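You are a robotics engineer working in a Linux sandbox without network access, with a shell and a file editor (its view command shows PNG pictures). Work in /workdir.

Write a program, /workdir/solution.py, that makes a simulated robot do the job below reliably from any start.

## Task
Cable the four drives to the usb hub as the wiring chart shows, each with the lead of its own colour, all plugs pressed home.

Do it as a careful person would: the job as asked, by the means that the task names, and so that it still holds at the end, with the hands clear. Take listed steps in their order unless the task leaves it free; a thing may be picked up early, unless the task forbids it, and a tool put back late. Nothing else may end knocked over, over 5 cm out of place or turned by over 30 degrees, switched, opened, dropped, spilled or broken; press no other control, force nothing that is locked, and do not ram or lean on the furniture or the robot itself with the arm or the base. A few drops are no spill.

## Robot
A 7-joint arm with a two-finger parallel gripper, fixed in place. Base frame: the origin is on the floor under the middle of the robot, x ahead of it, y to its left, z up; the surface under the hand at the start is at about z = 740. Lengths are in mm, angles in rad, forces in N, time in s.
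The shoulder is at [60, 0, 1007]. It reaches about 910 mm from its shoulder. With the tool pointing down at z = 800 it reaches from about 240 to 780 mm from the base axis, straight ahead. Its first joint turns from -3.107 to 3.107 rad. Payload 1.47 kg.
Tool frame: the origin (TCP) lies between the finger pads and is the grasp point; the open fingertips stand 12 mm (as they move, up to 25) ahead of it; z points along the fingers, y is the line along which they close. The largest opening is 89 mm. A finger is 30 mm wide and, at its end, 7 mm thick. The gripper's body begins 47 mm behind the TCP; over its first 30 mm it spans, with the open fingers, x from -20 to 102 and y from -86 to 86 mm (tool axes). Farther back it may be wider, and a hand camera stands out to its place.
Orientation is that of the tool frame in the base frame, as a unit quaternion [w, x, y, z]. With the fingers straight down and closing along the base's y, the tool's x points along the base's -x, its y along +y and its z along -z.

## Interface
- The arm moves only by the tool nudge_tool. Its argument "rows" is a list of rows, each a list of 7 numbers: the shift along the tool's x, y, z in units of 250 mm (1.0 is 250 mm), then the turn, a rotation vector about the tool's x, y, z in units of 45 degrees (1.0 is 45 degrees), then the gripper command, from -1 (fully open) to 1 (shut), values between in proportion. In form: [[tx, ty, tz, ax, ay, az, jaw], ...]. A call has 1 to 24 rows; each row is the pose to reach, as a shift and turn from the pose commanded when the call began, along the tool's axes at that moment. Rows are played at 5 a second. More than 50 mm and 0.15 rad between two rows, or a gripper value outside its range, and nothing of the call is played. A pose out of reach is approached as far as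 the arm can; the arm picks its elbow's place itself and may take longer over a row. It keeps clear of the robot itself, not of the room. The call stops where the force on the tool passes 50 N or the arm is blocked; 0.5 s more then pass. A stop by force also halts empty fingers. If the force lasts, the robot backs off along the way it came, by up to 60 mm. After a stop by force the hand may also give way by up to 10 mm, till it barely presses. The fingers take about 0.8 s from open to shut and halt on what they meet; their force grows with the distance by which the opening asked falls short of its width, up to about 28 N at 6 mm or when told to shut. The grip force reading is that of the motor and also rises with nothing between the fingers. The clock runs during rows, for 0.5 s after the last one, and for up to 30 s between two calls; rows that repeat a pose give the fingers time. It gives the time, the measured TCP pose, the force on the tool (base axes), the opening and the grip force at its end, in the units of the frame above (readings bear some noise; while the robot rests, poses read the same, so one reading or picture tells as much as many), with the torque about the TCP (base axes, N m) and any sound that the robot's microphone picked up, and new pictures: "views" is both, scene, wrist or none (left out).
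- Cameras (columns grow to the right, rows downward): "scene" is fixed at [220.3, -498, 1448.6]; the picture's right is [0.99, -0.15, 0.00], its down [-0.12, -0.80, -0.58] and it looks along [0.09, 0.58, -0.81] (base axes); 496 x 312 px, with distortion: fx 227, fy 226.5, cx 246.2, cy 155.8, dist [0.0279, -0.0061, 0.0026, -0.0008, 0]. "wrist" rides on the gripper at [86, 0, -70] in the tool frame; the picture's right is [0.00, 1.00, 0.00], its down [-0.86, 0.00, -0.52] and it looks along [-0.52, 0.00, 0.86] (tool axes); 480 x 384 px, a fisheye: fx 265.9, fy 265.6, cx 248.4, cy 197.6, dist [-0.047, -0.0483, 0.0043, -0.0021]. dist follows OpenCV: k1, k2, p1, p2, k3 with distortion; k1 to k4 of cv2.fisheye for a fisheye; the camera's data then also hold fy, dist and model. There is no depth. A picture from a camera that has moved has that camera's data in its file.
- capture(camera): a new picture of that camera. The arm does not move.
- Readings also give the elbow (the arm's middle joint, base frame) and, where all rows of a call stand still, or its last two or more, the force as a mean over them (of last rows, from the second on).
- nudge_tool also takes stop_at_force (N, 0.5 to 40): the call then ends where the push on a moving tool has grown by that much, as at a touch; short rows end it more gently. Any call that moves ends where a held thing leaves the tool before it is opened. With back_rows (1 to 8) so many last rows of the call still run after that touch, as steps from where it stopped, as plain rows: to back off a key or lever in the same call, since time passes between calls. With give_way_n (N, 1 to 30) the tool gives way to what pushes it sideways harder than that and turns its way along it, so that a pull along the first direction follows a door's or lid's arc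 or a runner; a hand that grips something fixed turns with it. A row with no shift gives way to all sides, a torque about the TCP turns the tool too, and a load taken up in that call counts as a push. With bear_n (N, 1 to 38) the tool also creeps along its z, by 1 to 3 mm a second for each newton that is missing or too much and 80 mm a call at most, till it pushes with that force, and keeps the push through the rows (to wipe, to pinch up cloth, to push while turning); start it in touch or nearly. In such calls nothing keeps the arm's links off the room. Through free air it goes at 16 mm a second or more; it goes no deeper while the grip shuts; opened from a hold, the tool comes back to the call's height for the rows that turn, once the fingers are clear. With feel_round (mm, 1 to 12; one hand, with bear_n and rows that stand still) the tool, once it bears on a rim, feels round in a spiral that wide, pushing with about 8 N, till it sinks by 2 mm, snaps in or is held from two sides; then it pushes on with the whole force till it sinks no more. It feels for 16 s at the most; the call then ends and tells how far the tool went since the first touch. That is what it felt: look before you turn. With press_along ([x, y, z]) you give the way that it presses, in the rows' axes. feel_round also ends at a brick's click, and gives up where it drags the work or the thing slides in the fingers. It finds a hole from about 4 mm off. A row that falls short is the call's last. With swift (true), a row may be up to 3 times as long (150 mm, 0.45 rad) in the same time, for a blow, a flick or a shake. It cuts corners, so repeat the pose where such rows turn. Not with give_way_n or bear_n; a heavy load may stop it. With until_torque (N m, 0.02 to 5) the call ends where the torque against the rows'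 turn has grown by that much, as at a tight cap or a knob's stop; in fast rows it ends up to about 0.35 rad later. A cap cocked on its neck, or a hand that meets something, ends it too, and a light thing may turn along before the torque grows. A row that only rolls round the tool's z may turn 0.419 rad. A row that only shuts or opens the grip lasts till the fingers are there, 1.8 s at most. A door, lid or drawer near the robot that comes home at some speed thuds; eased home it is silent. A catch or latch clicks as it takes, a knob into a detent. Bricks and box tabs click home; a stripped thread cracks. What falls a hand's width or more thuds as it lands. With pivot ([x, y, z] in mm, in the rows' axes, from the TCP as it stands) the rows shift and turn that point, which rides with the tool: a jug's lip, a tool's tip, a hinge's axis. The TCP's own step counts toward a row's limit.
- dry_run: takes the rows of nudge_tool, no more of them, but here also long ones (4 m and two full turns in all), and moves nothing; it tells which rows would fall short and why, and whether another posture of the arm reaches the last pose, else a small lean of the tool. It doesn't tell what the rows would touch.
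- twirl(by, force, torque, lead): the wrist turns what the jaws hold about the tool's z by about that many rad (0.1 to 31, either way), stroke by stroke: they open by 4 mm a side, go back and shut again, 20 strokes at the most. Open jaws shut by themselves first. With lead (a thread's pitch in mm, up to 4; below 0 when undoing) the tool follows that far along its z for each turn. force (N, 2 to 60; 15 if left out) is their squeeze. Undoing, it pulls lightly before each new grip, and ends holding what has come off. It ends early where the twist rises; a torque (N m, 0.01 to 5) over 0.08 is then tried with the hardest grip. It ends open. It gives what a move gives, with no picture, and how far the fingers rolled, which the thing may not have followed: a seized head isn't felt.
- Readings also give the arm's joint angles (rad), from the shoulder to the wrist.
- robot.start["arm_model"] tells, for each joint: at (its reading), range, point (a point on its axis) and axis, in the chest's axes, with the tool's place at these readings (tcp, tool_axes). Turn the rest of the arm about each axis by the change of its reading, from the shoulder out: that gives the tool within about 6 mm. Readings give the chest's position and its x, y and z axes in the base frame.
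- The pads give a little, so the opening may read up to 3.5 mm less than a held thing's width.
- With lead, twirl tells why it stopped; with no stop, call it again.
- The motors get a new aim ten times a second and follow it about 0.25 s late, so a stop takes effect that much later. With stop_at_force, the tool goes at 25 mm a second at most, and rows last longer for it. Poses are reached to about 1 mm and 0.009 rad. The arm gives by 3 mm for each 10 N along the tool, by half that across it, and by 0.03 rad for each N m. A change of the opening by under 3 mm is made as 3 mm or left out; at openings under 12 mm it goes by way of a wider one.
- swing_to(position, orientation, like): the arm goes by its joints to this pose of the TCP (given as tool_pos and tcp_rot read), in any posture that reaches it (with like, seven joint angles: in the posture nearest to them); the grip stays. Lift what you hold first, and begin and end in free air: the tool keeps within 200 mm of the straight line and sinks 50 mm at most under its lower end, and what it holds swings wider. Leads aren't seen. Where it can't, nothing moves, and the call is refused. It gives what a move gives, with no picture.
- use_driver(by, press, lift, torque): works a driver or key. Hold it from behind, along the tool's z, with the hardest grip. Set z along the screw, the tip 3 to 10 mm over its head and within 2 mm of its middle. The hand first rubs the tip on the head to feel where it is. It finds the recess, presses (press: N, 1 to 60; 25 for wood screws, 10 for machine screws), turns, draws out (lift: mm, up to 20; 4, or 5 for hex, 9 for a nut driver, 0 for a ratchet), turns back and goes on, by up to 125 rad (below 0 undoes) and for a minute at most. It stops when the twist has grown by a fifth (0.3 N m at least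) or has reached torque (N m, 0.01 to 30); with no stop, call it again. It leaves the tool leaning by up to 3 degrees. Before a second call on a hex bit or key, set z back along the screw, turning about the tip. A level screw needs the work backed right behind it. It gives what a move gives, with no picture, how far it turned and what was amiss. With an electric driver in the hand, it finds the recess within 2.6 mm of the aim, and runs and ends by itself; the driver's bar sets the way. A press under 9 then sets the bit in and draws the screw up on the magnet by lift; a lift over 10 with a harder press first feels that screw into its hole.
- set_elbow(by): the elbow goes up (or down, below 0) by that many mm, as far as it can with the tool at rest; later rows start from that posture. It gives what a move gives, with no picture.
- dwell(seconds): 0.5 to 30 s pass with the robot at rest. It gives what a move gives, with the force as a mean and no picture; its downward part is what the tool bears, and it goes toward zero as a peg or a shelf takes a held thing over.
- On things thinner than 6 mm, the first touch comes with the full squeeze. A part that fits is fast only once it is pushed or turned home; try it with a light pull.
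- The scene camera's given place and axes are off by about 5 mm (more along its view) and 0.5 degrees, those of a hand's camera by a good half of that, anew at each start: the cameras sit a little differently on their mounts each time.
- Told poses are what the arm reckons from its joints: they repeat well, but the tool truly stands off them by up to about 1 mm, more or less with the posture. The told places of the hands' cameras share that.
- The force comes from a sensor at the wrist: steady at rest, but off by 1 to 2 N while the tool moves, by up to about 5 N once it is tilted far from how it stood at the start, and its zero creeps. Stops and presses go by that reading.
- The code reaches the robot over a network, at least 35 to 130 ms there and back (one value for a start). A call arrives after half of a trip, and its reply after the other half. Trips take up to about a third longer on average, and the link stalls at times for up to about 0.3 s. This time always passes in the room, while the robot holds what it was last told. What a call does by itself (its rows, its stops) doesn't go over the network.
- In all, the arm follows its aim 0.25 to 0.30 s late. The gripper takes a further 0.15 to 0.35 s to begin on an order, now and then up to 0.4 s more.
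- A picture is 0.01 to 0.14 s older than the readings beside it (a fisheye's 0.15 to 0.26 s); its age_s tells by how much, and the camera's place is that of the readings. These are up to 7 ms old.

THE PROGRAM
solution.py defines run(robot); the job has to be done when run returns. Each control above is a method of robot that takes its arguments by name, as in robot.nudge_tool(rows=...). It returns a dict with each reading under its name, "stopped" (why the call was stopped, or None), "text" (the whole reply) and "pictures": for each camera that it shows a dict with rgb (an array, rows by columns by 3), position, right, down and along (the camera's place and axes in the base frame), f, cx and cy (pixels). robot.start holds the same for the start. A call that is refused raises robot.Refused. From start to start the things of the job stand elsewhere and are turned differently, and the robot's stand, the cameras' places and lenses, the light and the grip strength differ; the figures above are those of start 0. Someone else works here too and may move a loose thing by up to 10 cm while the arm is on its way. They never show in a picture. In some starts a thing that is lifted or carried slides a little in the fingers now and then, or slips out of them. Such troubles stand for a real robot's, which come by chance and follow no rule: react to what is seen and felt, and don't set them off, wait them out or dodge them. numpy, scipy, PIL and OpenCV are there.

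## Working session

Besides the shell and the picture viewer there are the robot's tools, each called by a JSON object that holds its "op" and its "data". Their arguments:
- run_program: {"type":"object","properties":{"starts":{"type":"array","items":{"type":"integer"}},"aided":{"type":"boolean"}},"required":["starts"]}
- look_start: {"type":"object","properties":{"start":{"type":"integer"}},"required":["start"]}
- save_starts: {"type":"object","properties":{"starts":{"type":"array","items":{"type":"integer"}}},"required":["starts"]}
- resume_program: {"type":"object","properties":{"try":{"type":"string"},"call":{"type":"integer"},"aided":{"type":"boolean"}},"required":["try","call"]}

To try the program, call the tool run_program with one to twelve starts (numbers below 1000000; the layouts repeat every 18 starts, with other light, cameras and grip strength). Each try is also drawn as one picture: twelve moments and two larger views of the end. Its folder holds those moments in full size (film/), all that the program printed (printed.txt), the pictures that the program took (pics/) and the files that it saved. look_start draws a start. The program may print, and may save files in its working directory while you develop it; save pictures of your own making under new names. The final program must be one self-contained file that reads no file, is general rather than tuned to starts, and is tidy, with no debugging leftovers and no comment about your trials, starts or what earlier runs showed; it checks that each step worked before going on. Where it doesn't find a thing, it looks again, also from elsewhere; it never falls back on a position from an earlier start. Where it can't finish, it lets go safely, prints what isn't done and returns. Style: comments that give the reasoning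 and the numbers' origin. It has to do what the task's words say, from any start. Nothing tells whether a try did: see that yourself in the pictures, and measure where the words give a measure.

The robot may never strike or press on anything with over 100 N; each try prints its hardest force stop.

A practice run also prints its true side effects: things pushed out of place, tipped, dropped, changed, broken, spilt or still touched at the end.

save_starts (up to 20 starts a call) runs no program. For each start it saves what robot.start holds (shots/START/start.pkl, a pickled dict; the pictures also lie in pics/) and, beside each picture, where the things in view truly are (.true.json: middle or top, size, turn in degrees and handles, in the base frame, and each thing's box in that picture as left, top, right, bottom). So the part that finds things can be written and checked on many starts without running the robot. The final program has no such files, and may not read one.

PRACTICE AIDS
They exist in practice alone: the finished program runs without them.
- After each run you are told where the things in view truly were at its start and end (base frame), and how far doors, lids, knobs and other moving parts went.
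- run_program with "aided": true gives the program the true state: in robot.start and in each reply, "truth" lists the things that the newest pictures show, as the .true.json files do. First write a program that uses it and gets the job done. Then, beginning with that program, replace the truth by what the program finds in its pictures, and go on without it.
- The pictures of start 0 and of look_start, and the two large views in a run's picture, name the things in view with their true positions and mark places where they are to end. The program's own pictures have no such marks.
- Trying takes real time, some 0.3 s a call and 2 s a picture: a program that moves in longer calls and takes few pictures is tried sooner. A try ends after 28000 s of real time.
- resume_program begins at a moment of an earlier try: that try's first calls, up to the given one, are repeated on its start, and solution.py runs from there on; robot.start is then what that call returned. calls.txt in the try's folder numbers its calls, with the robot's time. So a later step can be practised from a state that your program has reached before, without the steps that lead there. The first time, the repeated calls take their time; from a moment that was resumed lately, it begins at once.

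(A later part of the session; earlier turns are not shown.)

```bash
cd /workdir && cat src/e_plan.py
```

```text
# ---------------------------------------------------------------- planning

class Hold:
    """One way of holding a plug. `tool` is the hand's pose in the plug's axes. `roll` (quarter
    turns) picks the face that the hand comes from, and the fingers lean toward the tip by `lean`
    degrees. They take either the body, with their lowest corner level with its far face, or the
    neck, with that corner `depth` past the axis. The body slips at about 27 N, which some ports
    need and more; held by the neck, the plug bears on the fingers with its shoulders."""

    def __init__(self, lean, depth, camera_ahead, roll):
        self.lean, self.by_neck, self.camera_ahead, self.roll = lean, depth is not None, camera_ahead, roll
        self.width, height = (PLUG_THICK, PLUG_WIDTH) if roll % 2 else (PLUG_WIDTH, PLUG_THICK)
        self.opening = self.width + GRASP_PLAY
        along, rise = FINGER_HALF * np.cos(np.radians(lean)), FINGER_HALF * abs(np.sin(np.radians(lean)))
        self.cost = 0.01 * abs(lean - 50) + roll % 2
        if not camera_ahead:                        # it sees the plug from behind, the worse the more it leans
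            self.cost += 1 + 0.08 * max(lean, 0)
        if self.by_neck:
            def front(level_):                      # how far the fingertips reach forward up to a level
                return along * min((level_ + depth) / (rise + 1e-9) - 1, 1)

            self.width, back = NECK_WIDTH, SHELL + BODY + 1.5 + front(height / 2)
            self.contact = PLUG_LENGTH - back + front(0)
            self.cost += 0.2 * (NECK - self.contact) + 1.5 * (lean == 0)     # held square, the plug tilts most easily
        else:
            # The lowest corner is on the body, and the shell stays free to enter a port.
            back = max(SHELL + 1 + along, 28 - along) if lean >= 0 else 16 + along
            depth, self.contact = height / 2 - TIP_CLEARANCE, BODY
            self.cost += 3
        R = leaning(0, lean) if camera_ahead else leaning(np.pi, -lean)
        fingertips = np.array([-back, 0, rise - depth])
        self.tool = Pose(np.zeros(3), turn([roll * np.pi / 2, 0, 0])) @ Pose(fingertips - FINGER_TIP * R[:, 2], R)
        self.plug = self.tool.inverse()
        self.name = f"{'N' if self.by_neck else 'B'}{lean}/{depth:.0f}{'a' if camera_ahead else 'b'}{roll}"   # DBG
    def __repr__(self): return self.name   # DBG


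# Lean and depth: the deeper holds of the neck are for a plug whose cable has raised its tail.
HOLD_SHAPES = ([(lean, None) for lean in (-40, -20, 0, 15, 30, 40, 50)]
               + [(0, 3.8), (45, 3.8), (52, 3.8), (58, 3.8), (48, 8), (58, 8), (68, 8),
                  (15, 12), (22, 15), (30, 17.5), (38, 19.5), (45, 21), (60, 23.5)])
HOLDS = [hold for hold in (Hold(*shape, camera_ahead, roll) for shape in HOLD_SHAPES
                           for camera_ahead in (True, False) for roll in range(4)) if hold.contact > 3.4]
# A first plug's way down to its port: how far inside the free plug's landing place, how high over
# the table, and its dip. The free plug hangs 300 mm lower and 80 mm farther out. It stands on its
# tip at the second halt; the last 60 mm topple it and drag it onto its flat face.
LAYING = ((20, 380, 0.5), (20, 295, 0.7), (120, 200, 1.0))


@dataclasses.dataclass
class Step:
    """Take `plug` in `hold` at the stand `grasp` to the stand `goal`: its port in the row `name`, or
    without one a place on the table. A lead's first plug leaves the other end lying in the direction
    `away` from its port. Without a plug, the lead is fetched by its cable."""
    cost: float
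    colour: int
    plug: Pose = None
    hold: Hold = None
    grasp: Stand = None
    goal: Stand = None
    name: str = None
    away: np.ndarray = None


def cheapest(options):
    """The stand or step of least cost; None if none is possible."""
    return min((option for option in options if option and np.isfinite(option.cost)), key=lambda option: option.cost, default=None)


def stand_off(tool, distance=55):
    """Where the hand comes from to take a plug."""
    return tool.shifted(unit(UP - 2 * tool.z) * distance)


def jaws(tool, gap):
    """The ends of the fingers and the space between them."""
    return Box((-FINGER_HALF, -gap / 2 - 7, -20), (FINGER_HALF, gap / 2 + 7, FINGER_TIP), tool)


def bend_of(plug):
    """Where the stiff cable can first be taken as bent."""
    return plug.at(PLUG_TAIL - [25, 0, 0])


class Planner:
    """Weighs poses and ways by how near they bring the arm to what is on the bench."""

    def __init__(self, kinematics, bench):
        self.kinematics, self.bench = kinematics, bench
        self.dice = np.random.default_rng(0)
        self.laid = []                              # (colour, place) where plugs have been laid down before

    def _balls(self, postures, gap):
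        """The hand's, wrist's and forearm's balls from the TCP, for each posture, and their radii."""
        p, R, joints, _ = self.kinematics.forward(postures)
        hand = hand_balls(gap)
        links = np.stack([joints[:, 5] + share * (joints[:, 3] - joints[:, 5]) for share in (0, 0.3, 0.6, 1)], axis=1)
        return (np.concatenate([hand[:, :3] @ R.transpose(0, 2, 1), links - p[:, None]], axis=1),
                np.r_[hand[:, 3], 60, 60, 70, 70])

    def _gaps(self, centres, radii):
        """How far balls are from solid things, from the table and from cables."""
        cables = cKDTree(np.vstack(self.bench.cables)).query(centres, distance_upper_bound=70)[0]
        return self.bench.room(centres) - radii, centres[..., 2] - self.bench.table - radii, cables - radii

    def weigh(self, poses, gap, cable_cost=0.006):
        """A Stand for each pose; its cost is infinite where the arm cannot be there."""
        if not poses:
            return []
        postures, cost = self.kinematics.postures(poses)
        offsets, radii = self._balls(postures, gap)
        solid, table, cable = self._gaps(np.array([pose.p for pose in poses])[:, None] + offsets, radii)
        fingers = np.minimum(solid, table + 5)[:, :FINGER_BALLS].min(axis=1)    # they may touch the table
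        rest = np.minimum(solid, table)[:, FINGER_BALLS:].min(axis=1)
        cost += 0.3 * np.maximum(4 - fingers, 0) + 0.1 * np.maximum(15 - rest, 0)
        cost += cable_cost * np.maximum(6 - cable[:, FINGER_BALLS:], 0).sum(axis=1)
        cost[(fingers < -0.5) | (rest < 4)] = np.inf
        return [Stand(*entry) for entry in zip(poses, postures, cost, cable.min(axis=1))]

    def pick(self, poses, gap, extra_costs, limit=np.inf):
        """The best Stand for one of several poses in free air that would all serve. It keeps well
        clear of the cables, which catch in the fingers' knuckles."""
        stands = self.weigh(poses, gap, 0.03)
        for stand, extra in zip(stands, extra_costs):
            stand.cost += extra + 0.25 * max(0, 25 - stand.clearance)
        best = cheapest(stands)
        if not best or best.cost > limit:
            raise Trouble("a pose is out of reach")
        return best

    def beside(self, stand, pose):
        """The Stand for a pose near that of `stand`."""
        postures, _ = self.kinematics.solve(pose.p[None], pose.R[None], stand.posture[None], rounds=12)
        return Stand(pose, postures[0])

    def grasps(self, plug, colour, present=True):
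        """{hold: stand} for the holds in which a plug can be taken. Unless that is its `present` place,
        its own cable will lie otherwise than now."""
        holds = [hold for hold in HOLDS if (plug @ hold.tool).z[2] < -0.2 and abs((plug @ hold.tool).y[2]) < 0.75
                 and self.headroom(plug @ hold.tool, hold.opening, plug) > (-0.5 if hold.by_neck else -5)]
        own, cable = Box((-PLUG_LENGTH - 60, -15, -15), (5, 15, 15), plug), self.bench.cables[colour][:None if present else 0]
        strays = np.vstack([cable[own.distance(cable) > 0], self.bench.other_cables(colour)])
        near = cKDTree(cable[np.linalg.norm(cable - plug.p, axis=1) < 190])     # a push on this part tilts the plug
        found = {}
        for gap in sorted({hold.opening for hold in holds}):
            kind, balls = [hold for hold in holds if hold.opening == gap], hand_balls(gap)[FINGER_BALLS:]
            tools = [self.off_ground(plug @ hold.tool, gap, plug) for hold in kind]
            stands = self.weigh(tools + [stand_off(tool) for tool in tools], gap, 0.02)
            for hold, stand, before in zip(kind, stands, stands[len(kind):]):
                pinched = min(0.3 * np.sum(jaws(stand.pose, gap).distance(strays) < CABLE_RADIUS), 4)
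                pushed = np.clip(np.max(balls[:, 3] + CABLE_RADIUS - near.query(stand.pose.at(balls[:, :3]))[0]), 0, 12)
                raised = (stand.pose.p - (plug @ hold.tool).p)[2]
                stand.cost = max(stand.cost, before.cost) + pinched + 0.35 * pushed + 0.5 * raised
                if np.isfinite(stand.cost):
                    found[hold] = stand
        return found

    def off_ground(self, tool, gap, plug):
        """The pose, raised as far as is needed to keep the fingers off what lies under the plug."""
        return tool.shifted(UP * max(0, TIP_CLEARANCE - self.headroom(tool, gap, plug)))

    def headroom(self, tool, gap, plug):
        return jaws(tool, gap).corners()[:, 2].min() - self.bench.ground(plug.p)

    def winding(self, start, end, hold, anchor):
        """The cost of how far the cable, which runs to `anchor`, is wound round the hand once the
        plug has been carried from one stand to another."""
        sides = self.kinematics.forward(np.linspace(start.posture, end.posture, 8))[1][:, :, 1]
        backs = np.cross(sides, UP if hold.camera_ahead else -UP)
        leads = (anchor - np.linspace(start.pose.p, end.pose.p, 8)) * [1, 1, 0]
        angle = abs(np.unwrap(np.arctan2((leads * sides).sum(axis=1), (leads * backs).sum(axis=1)))[-1])
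        return 0.3 * angle + 2 * max(0, angle - 1.7) ** 2

    def seatings(self, colour, name, ways, holds):
        """Steps, so far without a grasp, that set a plug into its port in a row."""
        pairs = list(itertools.product(holds, ways))
        tools = [standing(self.bench.port(colour, name), way).shifted(-UP * SHELL) @ hold.tool for hold, way in pairs]
        return [Step(hold.cost + stand.cost, colour, hold=hold, goal=Stand(stand.pose.shifted(UP * SHELL), stand.posture), name=name)
                for (hold, _), stand in zip(pairs, self.weigh(tools, 12)) if stand.pose.z[2] < 0.05 and np.isfinite(stand.cost)]

    def next_seatings(self, colour):
        """The seatings for a lead's next plug. Those of a first plug also bear the cost of what they
        leave to do: the hand leans to one side of the bench and the free end lies on the other."""
        names = self.bench.open_ports(colour)
        seconds = [self.seatings(colour, name, (1, -1), HOLDS) for name in names]
        if len(names) == 1:
            return seconds[0]
        holds = [hold for hold in HOLDS if hold.by_neck and hold.camera_ahead and hold.lean >= 45 and not hold.roll]
        firsts = []
        for (name, later), side in itertools.product(zip(names, seconds[::-1]), (1, -1)):
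            cost, free = min(self.landings(colour, name, side), key=lambda landing: landing[0])
            second = self.insertion(later, self.grasps(free, colour, False), bend_of(standing(self.bench.port(colour, name))))
            away = level(heading_of(free.x))
            DBG2('   first', COLOURS[colour], name, side, round(cost, 1), away @ self.bench.site.R, second and (round(second.cost, 1), second.hold))
            firsts += [dataclasses.replace(step, cost=step.cost + cost + (second.cost if second else 12), away=away)
                       for step in self.seatings(colour, name, [-side], holds)]
        return firsts

    def landed(self, colour, name, away):
        """How the free plug lies when its lead arches from its port in a row in the direction `away`."""
        distance, dip = LANDING[name]
        plug = plug_at(self.bench.port(colour, name).p + distance * away, heading_of(away), dip)
        return plug.shifted(UP * (self.bench.table - lowest(plug)))

    def landings(self, colour, name, side):
        """(cost, pose) on one side for the free plug of a lead that is plugged into a row. They lie
        beside the hub, where the table is clear."""
        site = self.bench.site
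        skews = (np.arange(-60, 61, 30) - site.local(self.bench.port(colour, name).p)[1]) / LANDING[name][0]
        return self.rated(colour, name, [self.landed(colour, name, site.R @ unit([side * np.sqrt(max(1 - skew ** 2, 0.1)), skew, 0]))
                                         for skew in skews])

    def rated(self, colour, name, plugs):
        """(cost, pose) for poses of that free plug. Straight along the row the cable is not twisted,
        and it should pass clear of the finished leads."""
        bench, others = self.bench, cKDTree(self.bench.other_cables(colour)[:, :2])
        port = bench.port(colour, name)
        arches = [[bench.port(c, name).p for name in bench.rows] for c in range(4) if not bench.open_ports(c)]
        for plug in plugs:
            place = plug.at(PLUG_MIDDLE)
            away = level(heading_of(place - port.p))
            trail = np.linspace(port.p + 30 * away, place, 30)
            squeeze = min([np.hypot(*(trail - end).T[:2]).min() for arch in arches for end in arch], default=99)
            yield (4 * (away @ bench.site.y) ** 2 + 0.08 * max(0, 90 - bench.room(place + UP * 20))
                   + 0.05 * max(0, 40 - others.query(place[:2])[0]) + 0.15 * max(0, 15 - squeeze)
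                   + 4 * sum(crossing(port.p, place, *arch) for arch in arches)), plug

    def insertion(self, seatings, grasps, anchor):
        """The best Step that joins one of the grasps to one of the seatings, or None."""
        steps = [dataclasses.replace(step, cost=step.cost + grasps[step.hold].cost, grasp=grasps[step.hold])
                 for step in seatings if step.hold in grasps]
        for step in steps:
            if step.away is None:
                step.cost += self.winding(step.grasp, step.goal, step.hold, anchor)
            else:                                   # it is turned away from the robot as it is lifted; then the lead hangs free
                step.cost += 1 - (step.grasp.pose @ step.hold.plug).x @ self.bench.site.y
        return cheapest(steps)

    def pressing(self, colour, name, tried):
        """The best hold and stand for taking a plug by the neck as it stands in its port. The fingers
        should have much of the neck, and the broad shoulders: they easily slide over the narrow ones."""
        grasps = self.grasps(standing(self.bench.port(colour, name)).shifted(-UP * SHELL), colour)
        costs = {hold: stand.cost + hold.cost + 4 * (hold.roll % 2) - 0.3 * hold.contact + 1.5 * tried[hold]
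                 for hold, stand in grasps.items() if hold.by_neck}
        if not costs:
            raise Trouble(f"the {COLOURS[colour]} plug in the {name} is out of reach")
        hold = min(costs, key=costs.get)
        return hold, grasps[hold]

    def twists(self, tool, port):
        """The angles by which there is room to turn the hand about a port."""
        found = [0.0]
        for side in (1, -1):
            angles = side * TWIST * np.arange(1, 5)
            stands = self.weigh([tool.turned(UP * angle, port.p) for angle in angles], NECK_WIDTH)
            found += angles[np.isfinite(np.cumsum([stand.cost for stand in stands]))].tolist()
        return found

    def entries(self, colour, tool, port):
        """Shifts of the hand from `tool`, at which the tip is on the port, to places from which to go
        straight down; the best first. The tip would trap a cable that passes over the port, so it
        then goes down beside that cable and pushes it away sideways."""
        cables = port.local(self.bench.other_cables(colour))
        cables = cables[cables[:, 2] > -CABLE_RADIUS]

        def gaps(x, y):                             # from the shell to each point of cable, seen from above
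            return np.linalg.norm(np.maximum(np.abs(cables[:, :2] - [x, y]) - SHELL_HALF, 0), axis=1)

        def entry(x, y):
            clear = np.sort(np.r_[gaps(x, y), [np.inf] * 3])[2]      # two points may be specks
            height = max(cables[np.minimum(gaps(0, 0), gaps(x, y)) < 15, 2] + 6, default=0) if clear < 15 or y else 0
            shift = port.R @ [x, y, np.clip(height, 2 * HOVER if y else HOVER, 90)]
            stand, = self.weigh([tool.shifted([*shift[:2], SKIM])], NECK_WIDTH)
            return stand.cost + max(0, (13 if y else 9) - clear) + 0.15 * np.hypot(x, y), shift.tolist()

        found = [entry(0, 0)] + [min(entry(x, side * y) for x in (0, -8, 8) for y in (14, 21, 28)) for side in (1, -1)]
        DBG('  entries', [(round(cost, 1), (shift @ port.R).round().tolist()) for cost, shift in sorted(found)])
        return [np.array(shift) for cost, shift in sorted(found) if np.isfinite(cost)] or [UP * HOVER]

    def halts(self, step):
        """The stands by which a plug is carried. With a first plug the lead is lifted till it hangs,
        taken round the front of the hub, and let down so that its free end falls outward. A second
        plug goes over the lead's fixed end, so that the cable is not wound round other leads."""
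        site, fixed = self.bench.site, self.bench.fixed_end(step.colour)

        def halt(place, heading, dip):
            home = unit((self.kinematics.shoulder - place) * [1, 1, 0])
            changes = list(itertools.product((0, -40, 40), (0, 45, 90), (0, -0.4, 0.4, -0.8, 0.8), (0, -0.35, 0.35, 0.7)))
            return self.pick([plug_at(place + UP * rise + home * nearer, heading + turned, dip + dipped) @ step.hold.tool
                              for rise, nearer, turned, dipped in changes], NECK_WIDTH, np.abs(changes) @ [0.02, 0.03, 2, 1])

        if step.away is not None:
            foot = np.array([*self.landed(step.colour, step.name, step.away).at(PLUG_MIDDLE)[:2], self.bench.table])
            inward, x = heading_of(-step.away), site.local(step.plug.p)[0]
            sides = [np.sign(x), -np.sign(x)] if x * (step.away @ site.x) < 0 else [np.sign(x)]
            return ([halt(site.at([200 * side, 10, HANG]), heading_of(site.y), 0.45) for side in sides]
                    + [halt(foot - step.away * inside + UP * height, inward, dip) for inside, height, dip in LAYING])
        if not fixed or not step.name and (step.plug.p - fixed.p)[:2] @ (step.goal.pose.p - fixed.p)[:2] > 0:
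            return []
        posture = 0.6 * step.grasp.posture + 0.4 * step.goal.posture
        R = self.kinematics.forward(posture[None])[1][0]
        tail = bend_of(fixed) + UP * 150 + 60 * unit((step.plug.p - fixed.p) * [1, 1, 0])
        places = tail - R @ bend_of(step.hold.plug) + np.outer((0, 25, 50, 75), unit(self.kinematics.shoulder - tail) - 0.5 * UP)
        postures, good = self.kinematics.solve(places, np.array([R] * len(places)), [posture] * len(places), rounds=16)
        return [Stand(Pose(place, R), q) for place, q in zip(places[good], postures[good])][:1]

    def brushes(self, start, end, gap):
        """Whether the hand comes near a raised cable on the straight way between two stands."""
        offsets, radii = self._balls(np.linspace(start.posture, end.posture, 12), gap)
        points = np.vstack(self.bench.cables)
        raised = cKDTree(points[points[:, 2] > self.bench.table + 20])
        return np.min(raised.query(np.linspace(start.pose.p, end.pose.p, 12)[:, None] + offsets)[0] - radii) < 20

    def route(self, start, end, gap, hold=None, anchor=None, pull_cost=1.0):
        """Stands that lead from `start` to `end` over two corners, which are found by trying many.
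        A held plug should stay within the cable's reach of `anchor`."""
        postures = np.linspace(start.posture, end.posture, 21)
        places, axes, joints, _ = self.kinematics.forward(postures)
        wrists = joints[:, 5] - places
        offsets, radii = self._balls(postures, gap)
        keep = np.r_[0:FINGER_BALLS:3, FINGER_BALLS:len(radii)]
        offsets, radii = offsets[:, keep], radii[keep]
        if hold:
            offsets = np.concatenate([offsets, hold.plug.at([[-5, 0, 0], PLUG_MIDDLE]) @ axes.transpose(0, 2, 1)], axis=1)
            radii = np.r_[radii, 8, 9]
        ends = np.array([[*start.pose.p, 0], [*end.pose.p, 20]])        # place, and index of the posture

        def costs(corners):
            knots = np.concatenate([np.broadcast_to(ends[:1], (len(corners), 1, 4)), corners,
                                    np.broadcast_to(ends[1:], (len(corners), 1, 4))], axis=1)
            legs = np.diff(knots, axis=1)
            way = (knots[:, :-1, None] + legs[:, :, None] * np.linspace(0.125, 1, 8)[:, None]).reshape(len(knots), -1, 4)
            strides = np.repeat(np.linalg.norm(legs * [1, 1, 1, 6], axis=2), 8, axis=1) / 8
            turned = np.rint(way[..., 3]).astype(int)
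            solid, table, cable = self._gaps(way[:, :, None, :3] + offsets[turned], radii)
            room = np.minimum(solid, table).min(axis=2)
            cost = 0.3 + 0.05 * np.maximum(22 - room, 0) ** 2 + 0.03 * np.maximum(15 - cable, 0).sum(axis=2)
            stretch = np.linalg.norm(way[..., :3] + wrists[turned] - self.kinematics.shoulder, axis=2)
            cost += 0.02 * (stretch - np.clip(stretch, 200, 620)) ** 2      # beyond, the elbow is folded or straight
            cost = (cost * strides).sum(axis=1) + 500 * np.maximum(6 - room.min(axis=1), 0)
            if anchor is not None:
                lead = way[..., :3] + (axes @ bend_of(hold.plug))[turned] - anchor
                swept = self._gaps(anchor + lead[:, :, None] * np.array([0.3, 0.5, 0.7, 0.9])[:, None], 0)[2]
                cost += (0.03 * np.maximum(22 - swept, 0).sum(axis=2) * strides).sum(axis=1)
                span = np.linalg.norm(lead, axis=2)
                cost += pull_cost * np.maximum(span.max(axis=1) - np.maximum(CABLE_REACH, span[:, -1]), 0) ** 2
            return cost, room.min(axis=1)

        straight = np.linspace(*ends, 4)[1:3]
        if costs(straight[None])[0][0] < 0.3 * np.linalg.norm((ends[1] - ends[0]) * [1, 1, 1, 6]) + 5:
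            return [end]
        tries = np.array([straight] + [[[*ends[0, :2], z, 0], [*ends[1, :2], z, 20]]
                                       for z in self.bench.table + np.arange(80, 360, 30)])
        for spread in (70, 50, 30, 15):
            tries = np.concatenate([tries, tries[self.dice.integers(len(tries), size=60)]
                                    + self.dice.normal(size=(60, 2, 4)) * spread * [1, 1, 0.7, 0.1]])
            tries[..., 3] = np.sort(np.clip(np.rint(tries[..., 3]), 0, 20))
            tries = tries[np.argsort(costs(tries)[0])[:6]]
        for corners, room in zip(tries, costs(tries)[1]):
            turned = corners[:, 3].astype(int)
            solved, good = self.kinematics.solve(corners[:, :3], axes[turned], postures[turned], rounds=16)
            if good.all() and room > 0:
                DBG('  route', self.bench.site.local(corners[:, :3]).round().tolist(), turned, round(room), costs(corners[None])[0].round())
                return [Stand(Pose(p, R), q) for p, R, q in zip(corners[:, :3], axes[turned], solved)] + [end]
        raise Trouble("no free way was found for the arm")

    def resting_places(self, colour, now, anchor):
        """(cost, pose) of places where a plug, which is `now` elsewhere, would stay as it is laid down."""
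        site, others = self.bench.site, cKDTree(self.bench.other_cables(colour)[:, :2])
        for name in self.bench.rows:
            if (colour, name) in self.bench.seated:
                # The cable keeps a bow that it has been given, so it is surest to swing it round as it is.
                swung = [plug_at(now.at(PLUG_MIDDLE), heading_of(now.x), np.arcsin(-now.x[2])).turned(UP * angle, anchor)
                         for angle in np.radians(range(20, 360, 20)) if lowest(now) < self.bench.table + 3]
                swung = [plug.shifted(UP * (self.bench.table - lowest(plug))) for plug in swung if -70 < site.local(plug.p)[1] < 150]
                return [*self.rated(colour, name, swung),
                        *((cost + 2, plug) for side in (1, -1) for cost, plug in self.landings(colour, name, side))]
        places = []
        for x, y, heading in itertools.product(range(-240, 241, 20), range(-40, 221, 20), np.radians(range(0, 360, 20))):
            if abs(x) >= 140:                       # beside the hub and the drives, where the leads lay
                plug = plug_at(site.at([x, y, PLUG_THICK / 2]), heading_of(site.x) + heading)
                reach = bend_of(plug) - anchor
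                kink = abs(wrap(heading_of(plug.x) - heading_of(reach)))         # it would spring back from that
                slack = CABLE_REACH - np.linalg.norm(reach)
                if slack > 0 and kink < 1.2:
                    crowd = max(0, 40 - others.query(plug.at(PLUG_MIDDLE)[:2])[0])
                    places.append((0.08 * crowd + kink ** 2 + 0.01 * slack, plug))
        return sorted(places, key=lambda place: place[0])[:150:3]

    def staging(self, colour, now, seatings, grasps, anchor):
        """The best Step that lays a plug down where it can then be taken for one of the seatings, or None."""
        holds = [hold for hold in grasps if not hold.by_neck]
        steps = []
        for cost, plug in self.resting_places(colour, now, anchor):
            cost += 3 * sum(c == colour and np.linalg.norm(place - plug.p) < 45 for c, place in self.laid)
            later = self.insertion(seatings, self.grasps(plug, colour, False), anchor)
            tools = [plug @ Pose(UP * (PLUG_WIDTH - PLUG_THICK) / 2 * (hold.roll % 2), turn([-hold.roll * np.pi / 2, 0, 0]))
                     @ hold.tool for hold in holds if later]
            steps += [Step(cost + later.cost + grasps[hold].cost + stand.cost + 0.01 * abs(hold.lean)
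                           + self.winding(grasps[hold], stand, hold, anchor), colour, hold=hold, grasp=grasps[hold], goal=stand)
                      for hold, stand in zip(holds, self.weigh(tools, PLUG_WIDTH + GRASP_PLAY)) if np.isfinite(stand.cost)]
        return cheapest(steps)

    def cable_pieces(self, colour, root):
        """(place, direction, length of cable from `root`) for clear, fairly level pieces of a lead."""
        cable, places, tangents = self.bench.cables[colour], [root], [UP]
        for point in cable:
            patch = cable[np.linalg.norm(cable - point, axis=1) < 12]
            place = patch.mean(axis=0)
            if len(patch) >= 10 and np.linalg.norm(places - place, axis=1).min() > 10:
                _, spread, axes = np.linalg.svd(patch - place, full_matrices=False)
                if spread[1] < 0.5 * spread[0]:
                    places.append(place)
                    tangents.append(axes[0])
        lengths, before = shortest_path(minimum_spanning_tree(distance_matrix(places, places)), directed=False,
                                        indices=0, return_predecessors=True)
        return [(place, tangent * np.sign(tangent @ (place - places[i])), length)
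                for place, tangent, length, i in zip(places, tangents, lengths, before) if abs(tangent[2]) < 0.75]

    def fetching(self, colour):
        """How to draw a lead out to the side by its cable: the stands at which the hand pinches it,
        passes over the bench, and lets go."""
        bench, site, fixed = self.bench, self.bench.site, self.bench.fixed_end(colour)
        root = fixed.at(PLUG_TAIL) if fixed else site.at([0, 90, 50])
        ways = []
        for (place, tangent, length), turned, ahead in itertools.product(
                self.cable_pieces(colour, root), np.radians([0, 30, -30, 180, 150, -150]), (1, -1)):
            radius, out = min(0.8 * length, CABLE_REACH) if fixed else CABLE_REACH, site.R @ level(turned)
            goal = root + radius * out
            R = leaning(heading_of(ahead * tangent), 0)
            pinch = self.off_ground(Pose(place + UP * (FINGER_TIP - 10), R), CABLE_GAP, Pose(place, R))
            cost = (0.05 * max(0, 210 - abs(site.local(goal)[0])) + 0.01 * np.linalg.norm(goal - place) + 2 * self.dice.random()
                    + np.sum(jaws(pinch, CABLE_GAP).distance(bench.other_cables(colour)) < CABLE_RADIUS))
            top = root + UP * radius if fixed else (place + goal) / 2 + UP * 150
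            if radius > 80 and -30 < site.local(goal)[1] < 130:
                ways.append((cost, pinch, top, Pose(goal + UP * 20, leaning(heading_of(ahead * out), 0))))
        plans = [(cost + start.cost + end.cost + 0.5 * np.abs(start.posture - end.posture).max(), start, top, end)
                 for (cost, _, top, _), start, end in zip(ways, *(self.weigh([way[k] for way in ways], CABLE_GAP) for k in (1, 3)))]
        cost, start, top, end = min(plans, key=lambda plan: plan[0], default=[np.inf] * 4)
        if cost > 15:                               # as where another lead lies between the fingers
            raise Trouble(f"the {COLOURS[colour]} lead cannot be taken")
        halfway = (start.posture + end.posture) / 2
        DBG('FETCH', COLOURS[colour], round(cost, 1), site.local(start.pose.p), site.local(end.pose.p))
        return start, self.beside(Stand(None, halfway), Pose(top + UP * 15, self.kinematics.forward(halfway[None])[1][0])), end
```

```bash
cd /workdir && cat dev/show.sh; cat dev/build.sh; ls runs | tail -12; dev/show.sh 036_start212 1345 1720 | cut -c1-200 | head -120
```

```text
#!/bin/bash
# show.sh RUN [from] [to] : condensed log
for f in /workdir/runs/$1*/dbg.txt; do echo "== $(basename $(dirname $f))"; awk -v a=${2:-0} -v b=${3:-99999} '{n=substr($1,2)+0} (n>=a && n<=b) || $1 !~ /^\[/' $f | grep -vE "^\[[0-9]+\]     [rgyb] | route |chart " | grep -E "${G:-.}" | sed -E 's/ +/ /g; s/\[ /[/g' | cut -c1-${W:-150}; done
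#!/bin/bash
# dev/build.sh [extra.py]: dev build with logging;  dev/build.sh final: clean build
cd /workdir
if [ "$1" = final ]; then cat src/*.py | grep -v 'DBG' > solution.py; else cat src/*.py $1 dev/devtail.py > solution.py; fi
python3 -m py_compile solution.py && wc -l solution.py
035_start206
035_start207
035_start209
035_start211
036_start199
036_start204
036_start208
036_start210
036_start212
036_start213
036_start214
036_start215
== 036_start212
[1345] SURVEY t 2143.8 hub [357.7 -5.1 788.1] -90.5 bank [504. -1.3 830.1] ['bb', 'bh', 'rb', 'rh', 'yb', 'yh']
[1347] HEIGHTS bb0/0 rb0/0 yb0/1 bh0/3 gh-53/90 rh0/0 yh0/1 [[358.0, -5.0]]
[1347] DO green Stage B15/4a0 direct 14.1 way 0
[1353] close 0.67 err[-0.4 0.2 -3.4] tdip0 dip-0 roll0
[1355] close 0.64 err[-1.4 -0.2 -3.4] tdip0 dip-0 roll0
[1357] close 0.65 err[-1.8 -0.4 -3.4] tdip0 dip-0 roll0
[1359] touched [-0.6 -0.1 -0.6]
[1363] close 0.61 err[-1.9 -0.4 -3.4] tdip0 dip-0 roll0
[1368] gripped 8.8 true[1.9 0.4 3.4] tilt90 yaw-87
[1368] TROUBLE the fingers are 9 mm apart, not 16 mm as on a plug 
[1392] SURVEY t 2222.2 hub [357.2 -4.6 788.1] -90.8 bank [503.8 -0.8 830.1] ['bb', 'bh', 'rb', 'rh', 'yb', 'yh']
[1394] HEIGHTS bb0/0 rb0/0 yb0/1 bh0/3 gh-53/90 rh0/0 yh0/1 [[358.0, -5.0]]
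[1394] DO green Stage B-20/7a3 direct 17.6 way 1
[1400] close 0.79 err[-2.7 3.3 0.1] tdip0 dip-14 roll76
[1402] close 0.77 err[0.3 2.6 1.6] tdip0 dip-14 roll76
[1404] close 0.72 err[-0.7 2.8 1. ] tdip0 dip-14 roll76
[1407] close 0.69 err[-0.3 2.8 1. ] tdip0 dip-14 roll76
[1410] gripped 9.2 true[0.1 -2.7 0.4] tilt90 yaw-54
[1433] elbow [-0.1 -0.3 -0.6 2.5 0.2 0.8 -1.1] [-0.5 -0.3 -0.2 2.4 0.3 0.9 -1.2]
[1445] SURVEY t 2307.8 hub [357.5 -4.7 788.1] -90.7 bank [504. -1.2 830.1] ['bb', 'bh', 'rb', 'rh', 'yb', 'yh']
[1447] HEIGHTS bb0/0 rb0/0 yb0/1 bh0/3 gh-53/90 rh0/0 yh0/1 [[358.0, -5.0]]
[1447] DO green Stage B0/7a3 direct 19.6 way 1
[1452] close 0.84 err[-4.2 0.3 -0.8] tdip0 dip-1 roll89
[1454] close 0.81 err[-4.6 0.3 -0.9] tdip0 dip-1 roll89
[1456] close 0.66 err[-5.4 0.3 -1.3] tdip0 dip-1 roll89
[1458] touched [0.1 -0.1 -0.6]
[1462] close 0.66 err[-6. 0.4 -1. ] tdip0 dip-1 roll89
[1467] gripped 9.2 true[6. -0.4 1. ] tilt90 yaw-78
[1472] elbow [0.7 0.5 -0.4 2. 0.3 0.7 0.6] [0.3 0.4 -0. 2. -0. 0.7 0.8]
[1489] elbow [-0.1 -0.3 -0.6 2.5 0.2 0.8 -1.1] [-0.5 -0.3 -0.2 2.4 0.3 0.9 -1.2]
[1501] SURVEY t 2400.5 hub [357.6 -4.9 788.1] -90.6 bank [504.1 -1.1 830.1] ['bb', 'bh', 'rb', 'rh', 'yb', 'yh']
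[1503] HEIGHTS bb0/0 rb0/0 yb0/1 bh0/3 gh-45/46 rh0/0 yh0/1 [[358.0, -5.0]]
[1503] DO green hub N68/8a0 direct 7.9 way -1
[1507] close 0.92 err[-0.8 0.8 -1.3] tdip44 dip39 roll0
[1509] close 0.92 err[-1.1 0.9 -1.5] tdip44 dip39 roll0
[1511] close 0.93 err[-0.9 0.6 -1.3] tdip44 dip39 roll0
[1516] close 0.89 err[-1.3 -0.1 0.3] tdip44 dip44 roll0
[1521] close 0.94 err[-0.9 0.9 0.6] tdip44 dip44 roll0
[1524] gripped 6.0 true[1.5 -0.3 -0. ] tilt47 yaw-1
[1524] entries [(1.4, [0.0, 0.0, 20.0]), (3.2, [0.0, 14.0, 40.0]), (3.8, [-0.0, -14.0, 40.0])]
[1526] PULL [-0.5 0.3 -0.1] stopped in row 3: the held thing left the tool; the commanded pose is now the measured one [-185.9 196.8 128. ]
[1527] TROUBLE a move ended early (stopped in row 3: the held thing left the tool; the commanded pose is now the measured one) 
[1552] SURVEY t 2475.7 hub [357.5 -5.3 788.1] -90.5 bank [504. -1. 830.1] ['bb', 'bh', 'rb', 'rh', 'yb', 'yh']
[1554] HEIGHTS bb0/0 rb0/0 yb0/1 bh0/3 gh-53/90 rh0/0 yh0/1 [[358.0, -5.0]]
[1554] DO green hub N45/4a0 direct 13.5 way 1
[1557] close 0.68 err[3.7 -1.6 -4.4] tdip0 dip-0 roll0
[1559] close 0.68 err[3.5 -1.4 -4.4] tdip0 dip-0 roll0
[1561] close 0.69 err[3.3 -1.5 -4.4] tdip0 dip-0 roll0
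[1563] touched [0.2 -0.1 -1. ]
[1566] close 0.68 err[3.7 -1.2 -4.7] tdip0 dip-0 roll0
[1571] gripped 9.5 true[-3. 2.1 3.7] tilt90 yaw4
[1571] TROUBLE the fingers are 10 mm apart, not 6 mm as on a plug 
[1590] elbow [-0.1 -0.4 -0.5 2.5 0.1 0.9 -1. ] [-0.5 -0.4 -0.2 2.5 0.3 0.9 -1.1]
[1597] SURVEY t 2538.8 hub [357.3 -4.8 788.1] -90.6 bank [503.8 -0.9 830.1] ['bb', 'bh', 'rb', 'rh', 'yb', 'yh']
[1599] HEIGHTS bb0/0 rb0/0 yb0/1 bh0/3 gh-53/90 rh0/0 yh0/1 [[358.0, -5.0]]
[1599] DO green Stage B0/7b3 direct 24.1 way 1
[1605] close 0.92 err[-1.9 0.7 0.8] tdip0 dip3 roll87
[1607] close 0.93 err[-2.5 0.6 0.7] tdip0 dip3 roll87
[1609] close 0.71 err[-2.8 0.6 0.7] tdip0 dip3 roll87
[1611] touched [-0. 0.2 -0.7]
[1615] close 0.6 err[-3.3 0.7 1. ] tdip0 dip3 roll87
[1618] gripped 9.2 true[3.3 -0.7 -1. ] tilt90 yaw9
[1638] elbow [-0.1 -0.3 -0.5 2.5 0.2 0.8 -1.1] [-0.5 -0.3 -0.2 2.4 0.3 0.9 -1.2]
[1650] SURVEY t 2630.1 hub [357.9 -4.8 788.1] -90.6 bank [504. -0.9 830.1] ['bb', 'bh', 'rb', 'rh', 'yb', 'yh']
[1652] HEIGHTS bb0/0 rb0/0 yb0/1 bh0/3 gh-53/90 rh0/0 yh0/1 [[358.0, -5.0]]
[1652] DO green hub N52/4a0 direct 14.8 way 1
[1656] close 0.71 err[2.5 -0.6 -4.4] tdip0 dip-0 roll0
[1658] close 0.73 err[2.8 0. -4.4] tdip0 dip-0 roll0
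[1660] close 0.73 err[2.6 0. -4.4] tdip0 dip-0 roll0
[1662] touched [0.1 -0.3 -0.8]
[1665] close 0.74 err[2.6 0.3 -4.5] tdip0 dip-0 roll0
[1668] gripped 9.2 true[-3.3 0.5 3.5] tilt90 yaw-12
[1668] TROUBLE the fingers are 9 mm apart, not 6 mm as on a plug 
[1693] SURVEY t 2698.5 hub [357.4 -5.4 788.1] -90.6 bank [503.6 -1.8 830.1] ['bb', 'bh', 'rb', 'rh', 'yb', 'yh']
[1695] HEIGHTS bb0/0 rb0/0 yb0/1 bh0/3 gh-53/90 rh0/0 yh0/1 [[358.0, -5.0]]
[1695] DO green hub N58/4a0 direct 17.1 way -1
[1701] close 0.74 err[2.8 -0.6 -4.4] tdip0 dip-0 roll0
[1703] close 0.76 err[3.4 -0.2 -4.4] tdip0 dip-0 roll0
[1705] close 0.76 err[3.2 -0.1 -4.4] tdip0 dip-0 roll0
[1707] touched [-0.2 -0.6 -0.6]
[1710] close 0.76 err[3.5 0.3 -4.3] tdip0 dip-0 roll0
[1713] gripped 9.2 true[-3.5 -0.2 3.3] tilt89 yaw-21
[1713] TROUBLE the fingers are 9 mm apart, not 6 mm as on a plug 
```

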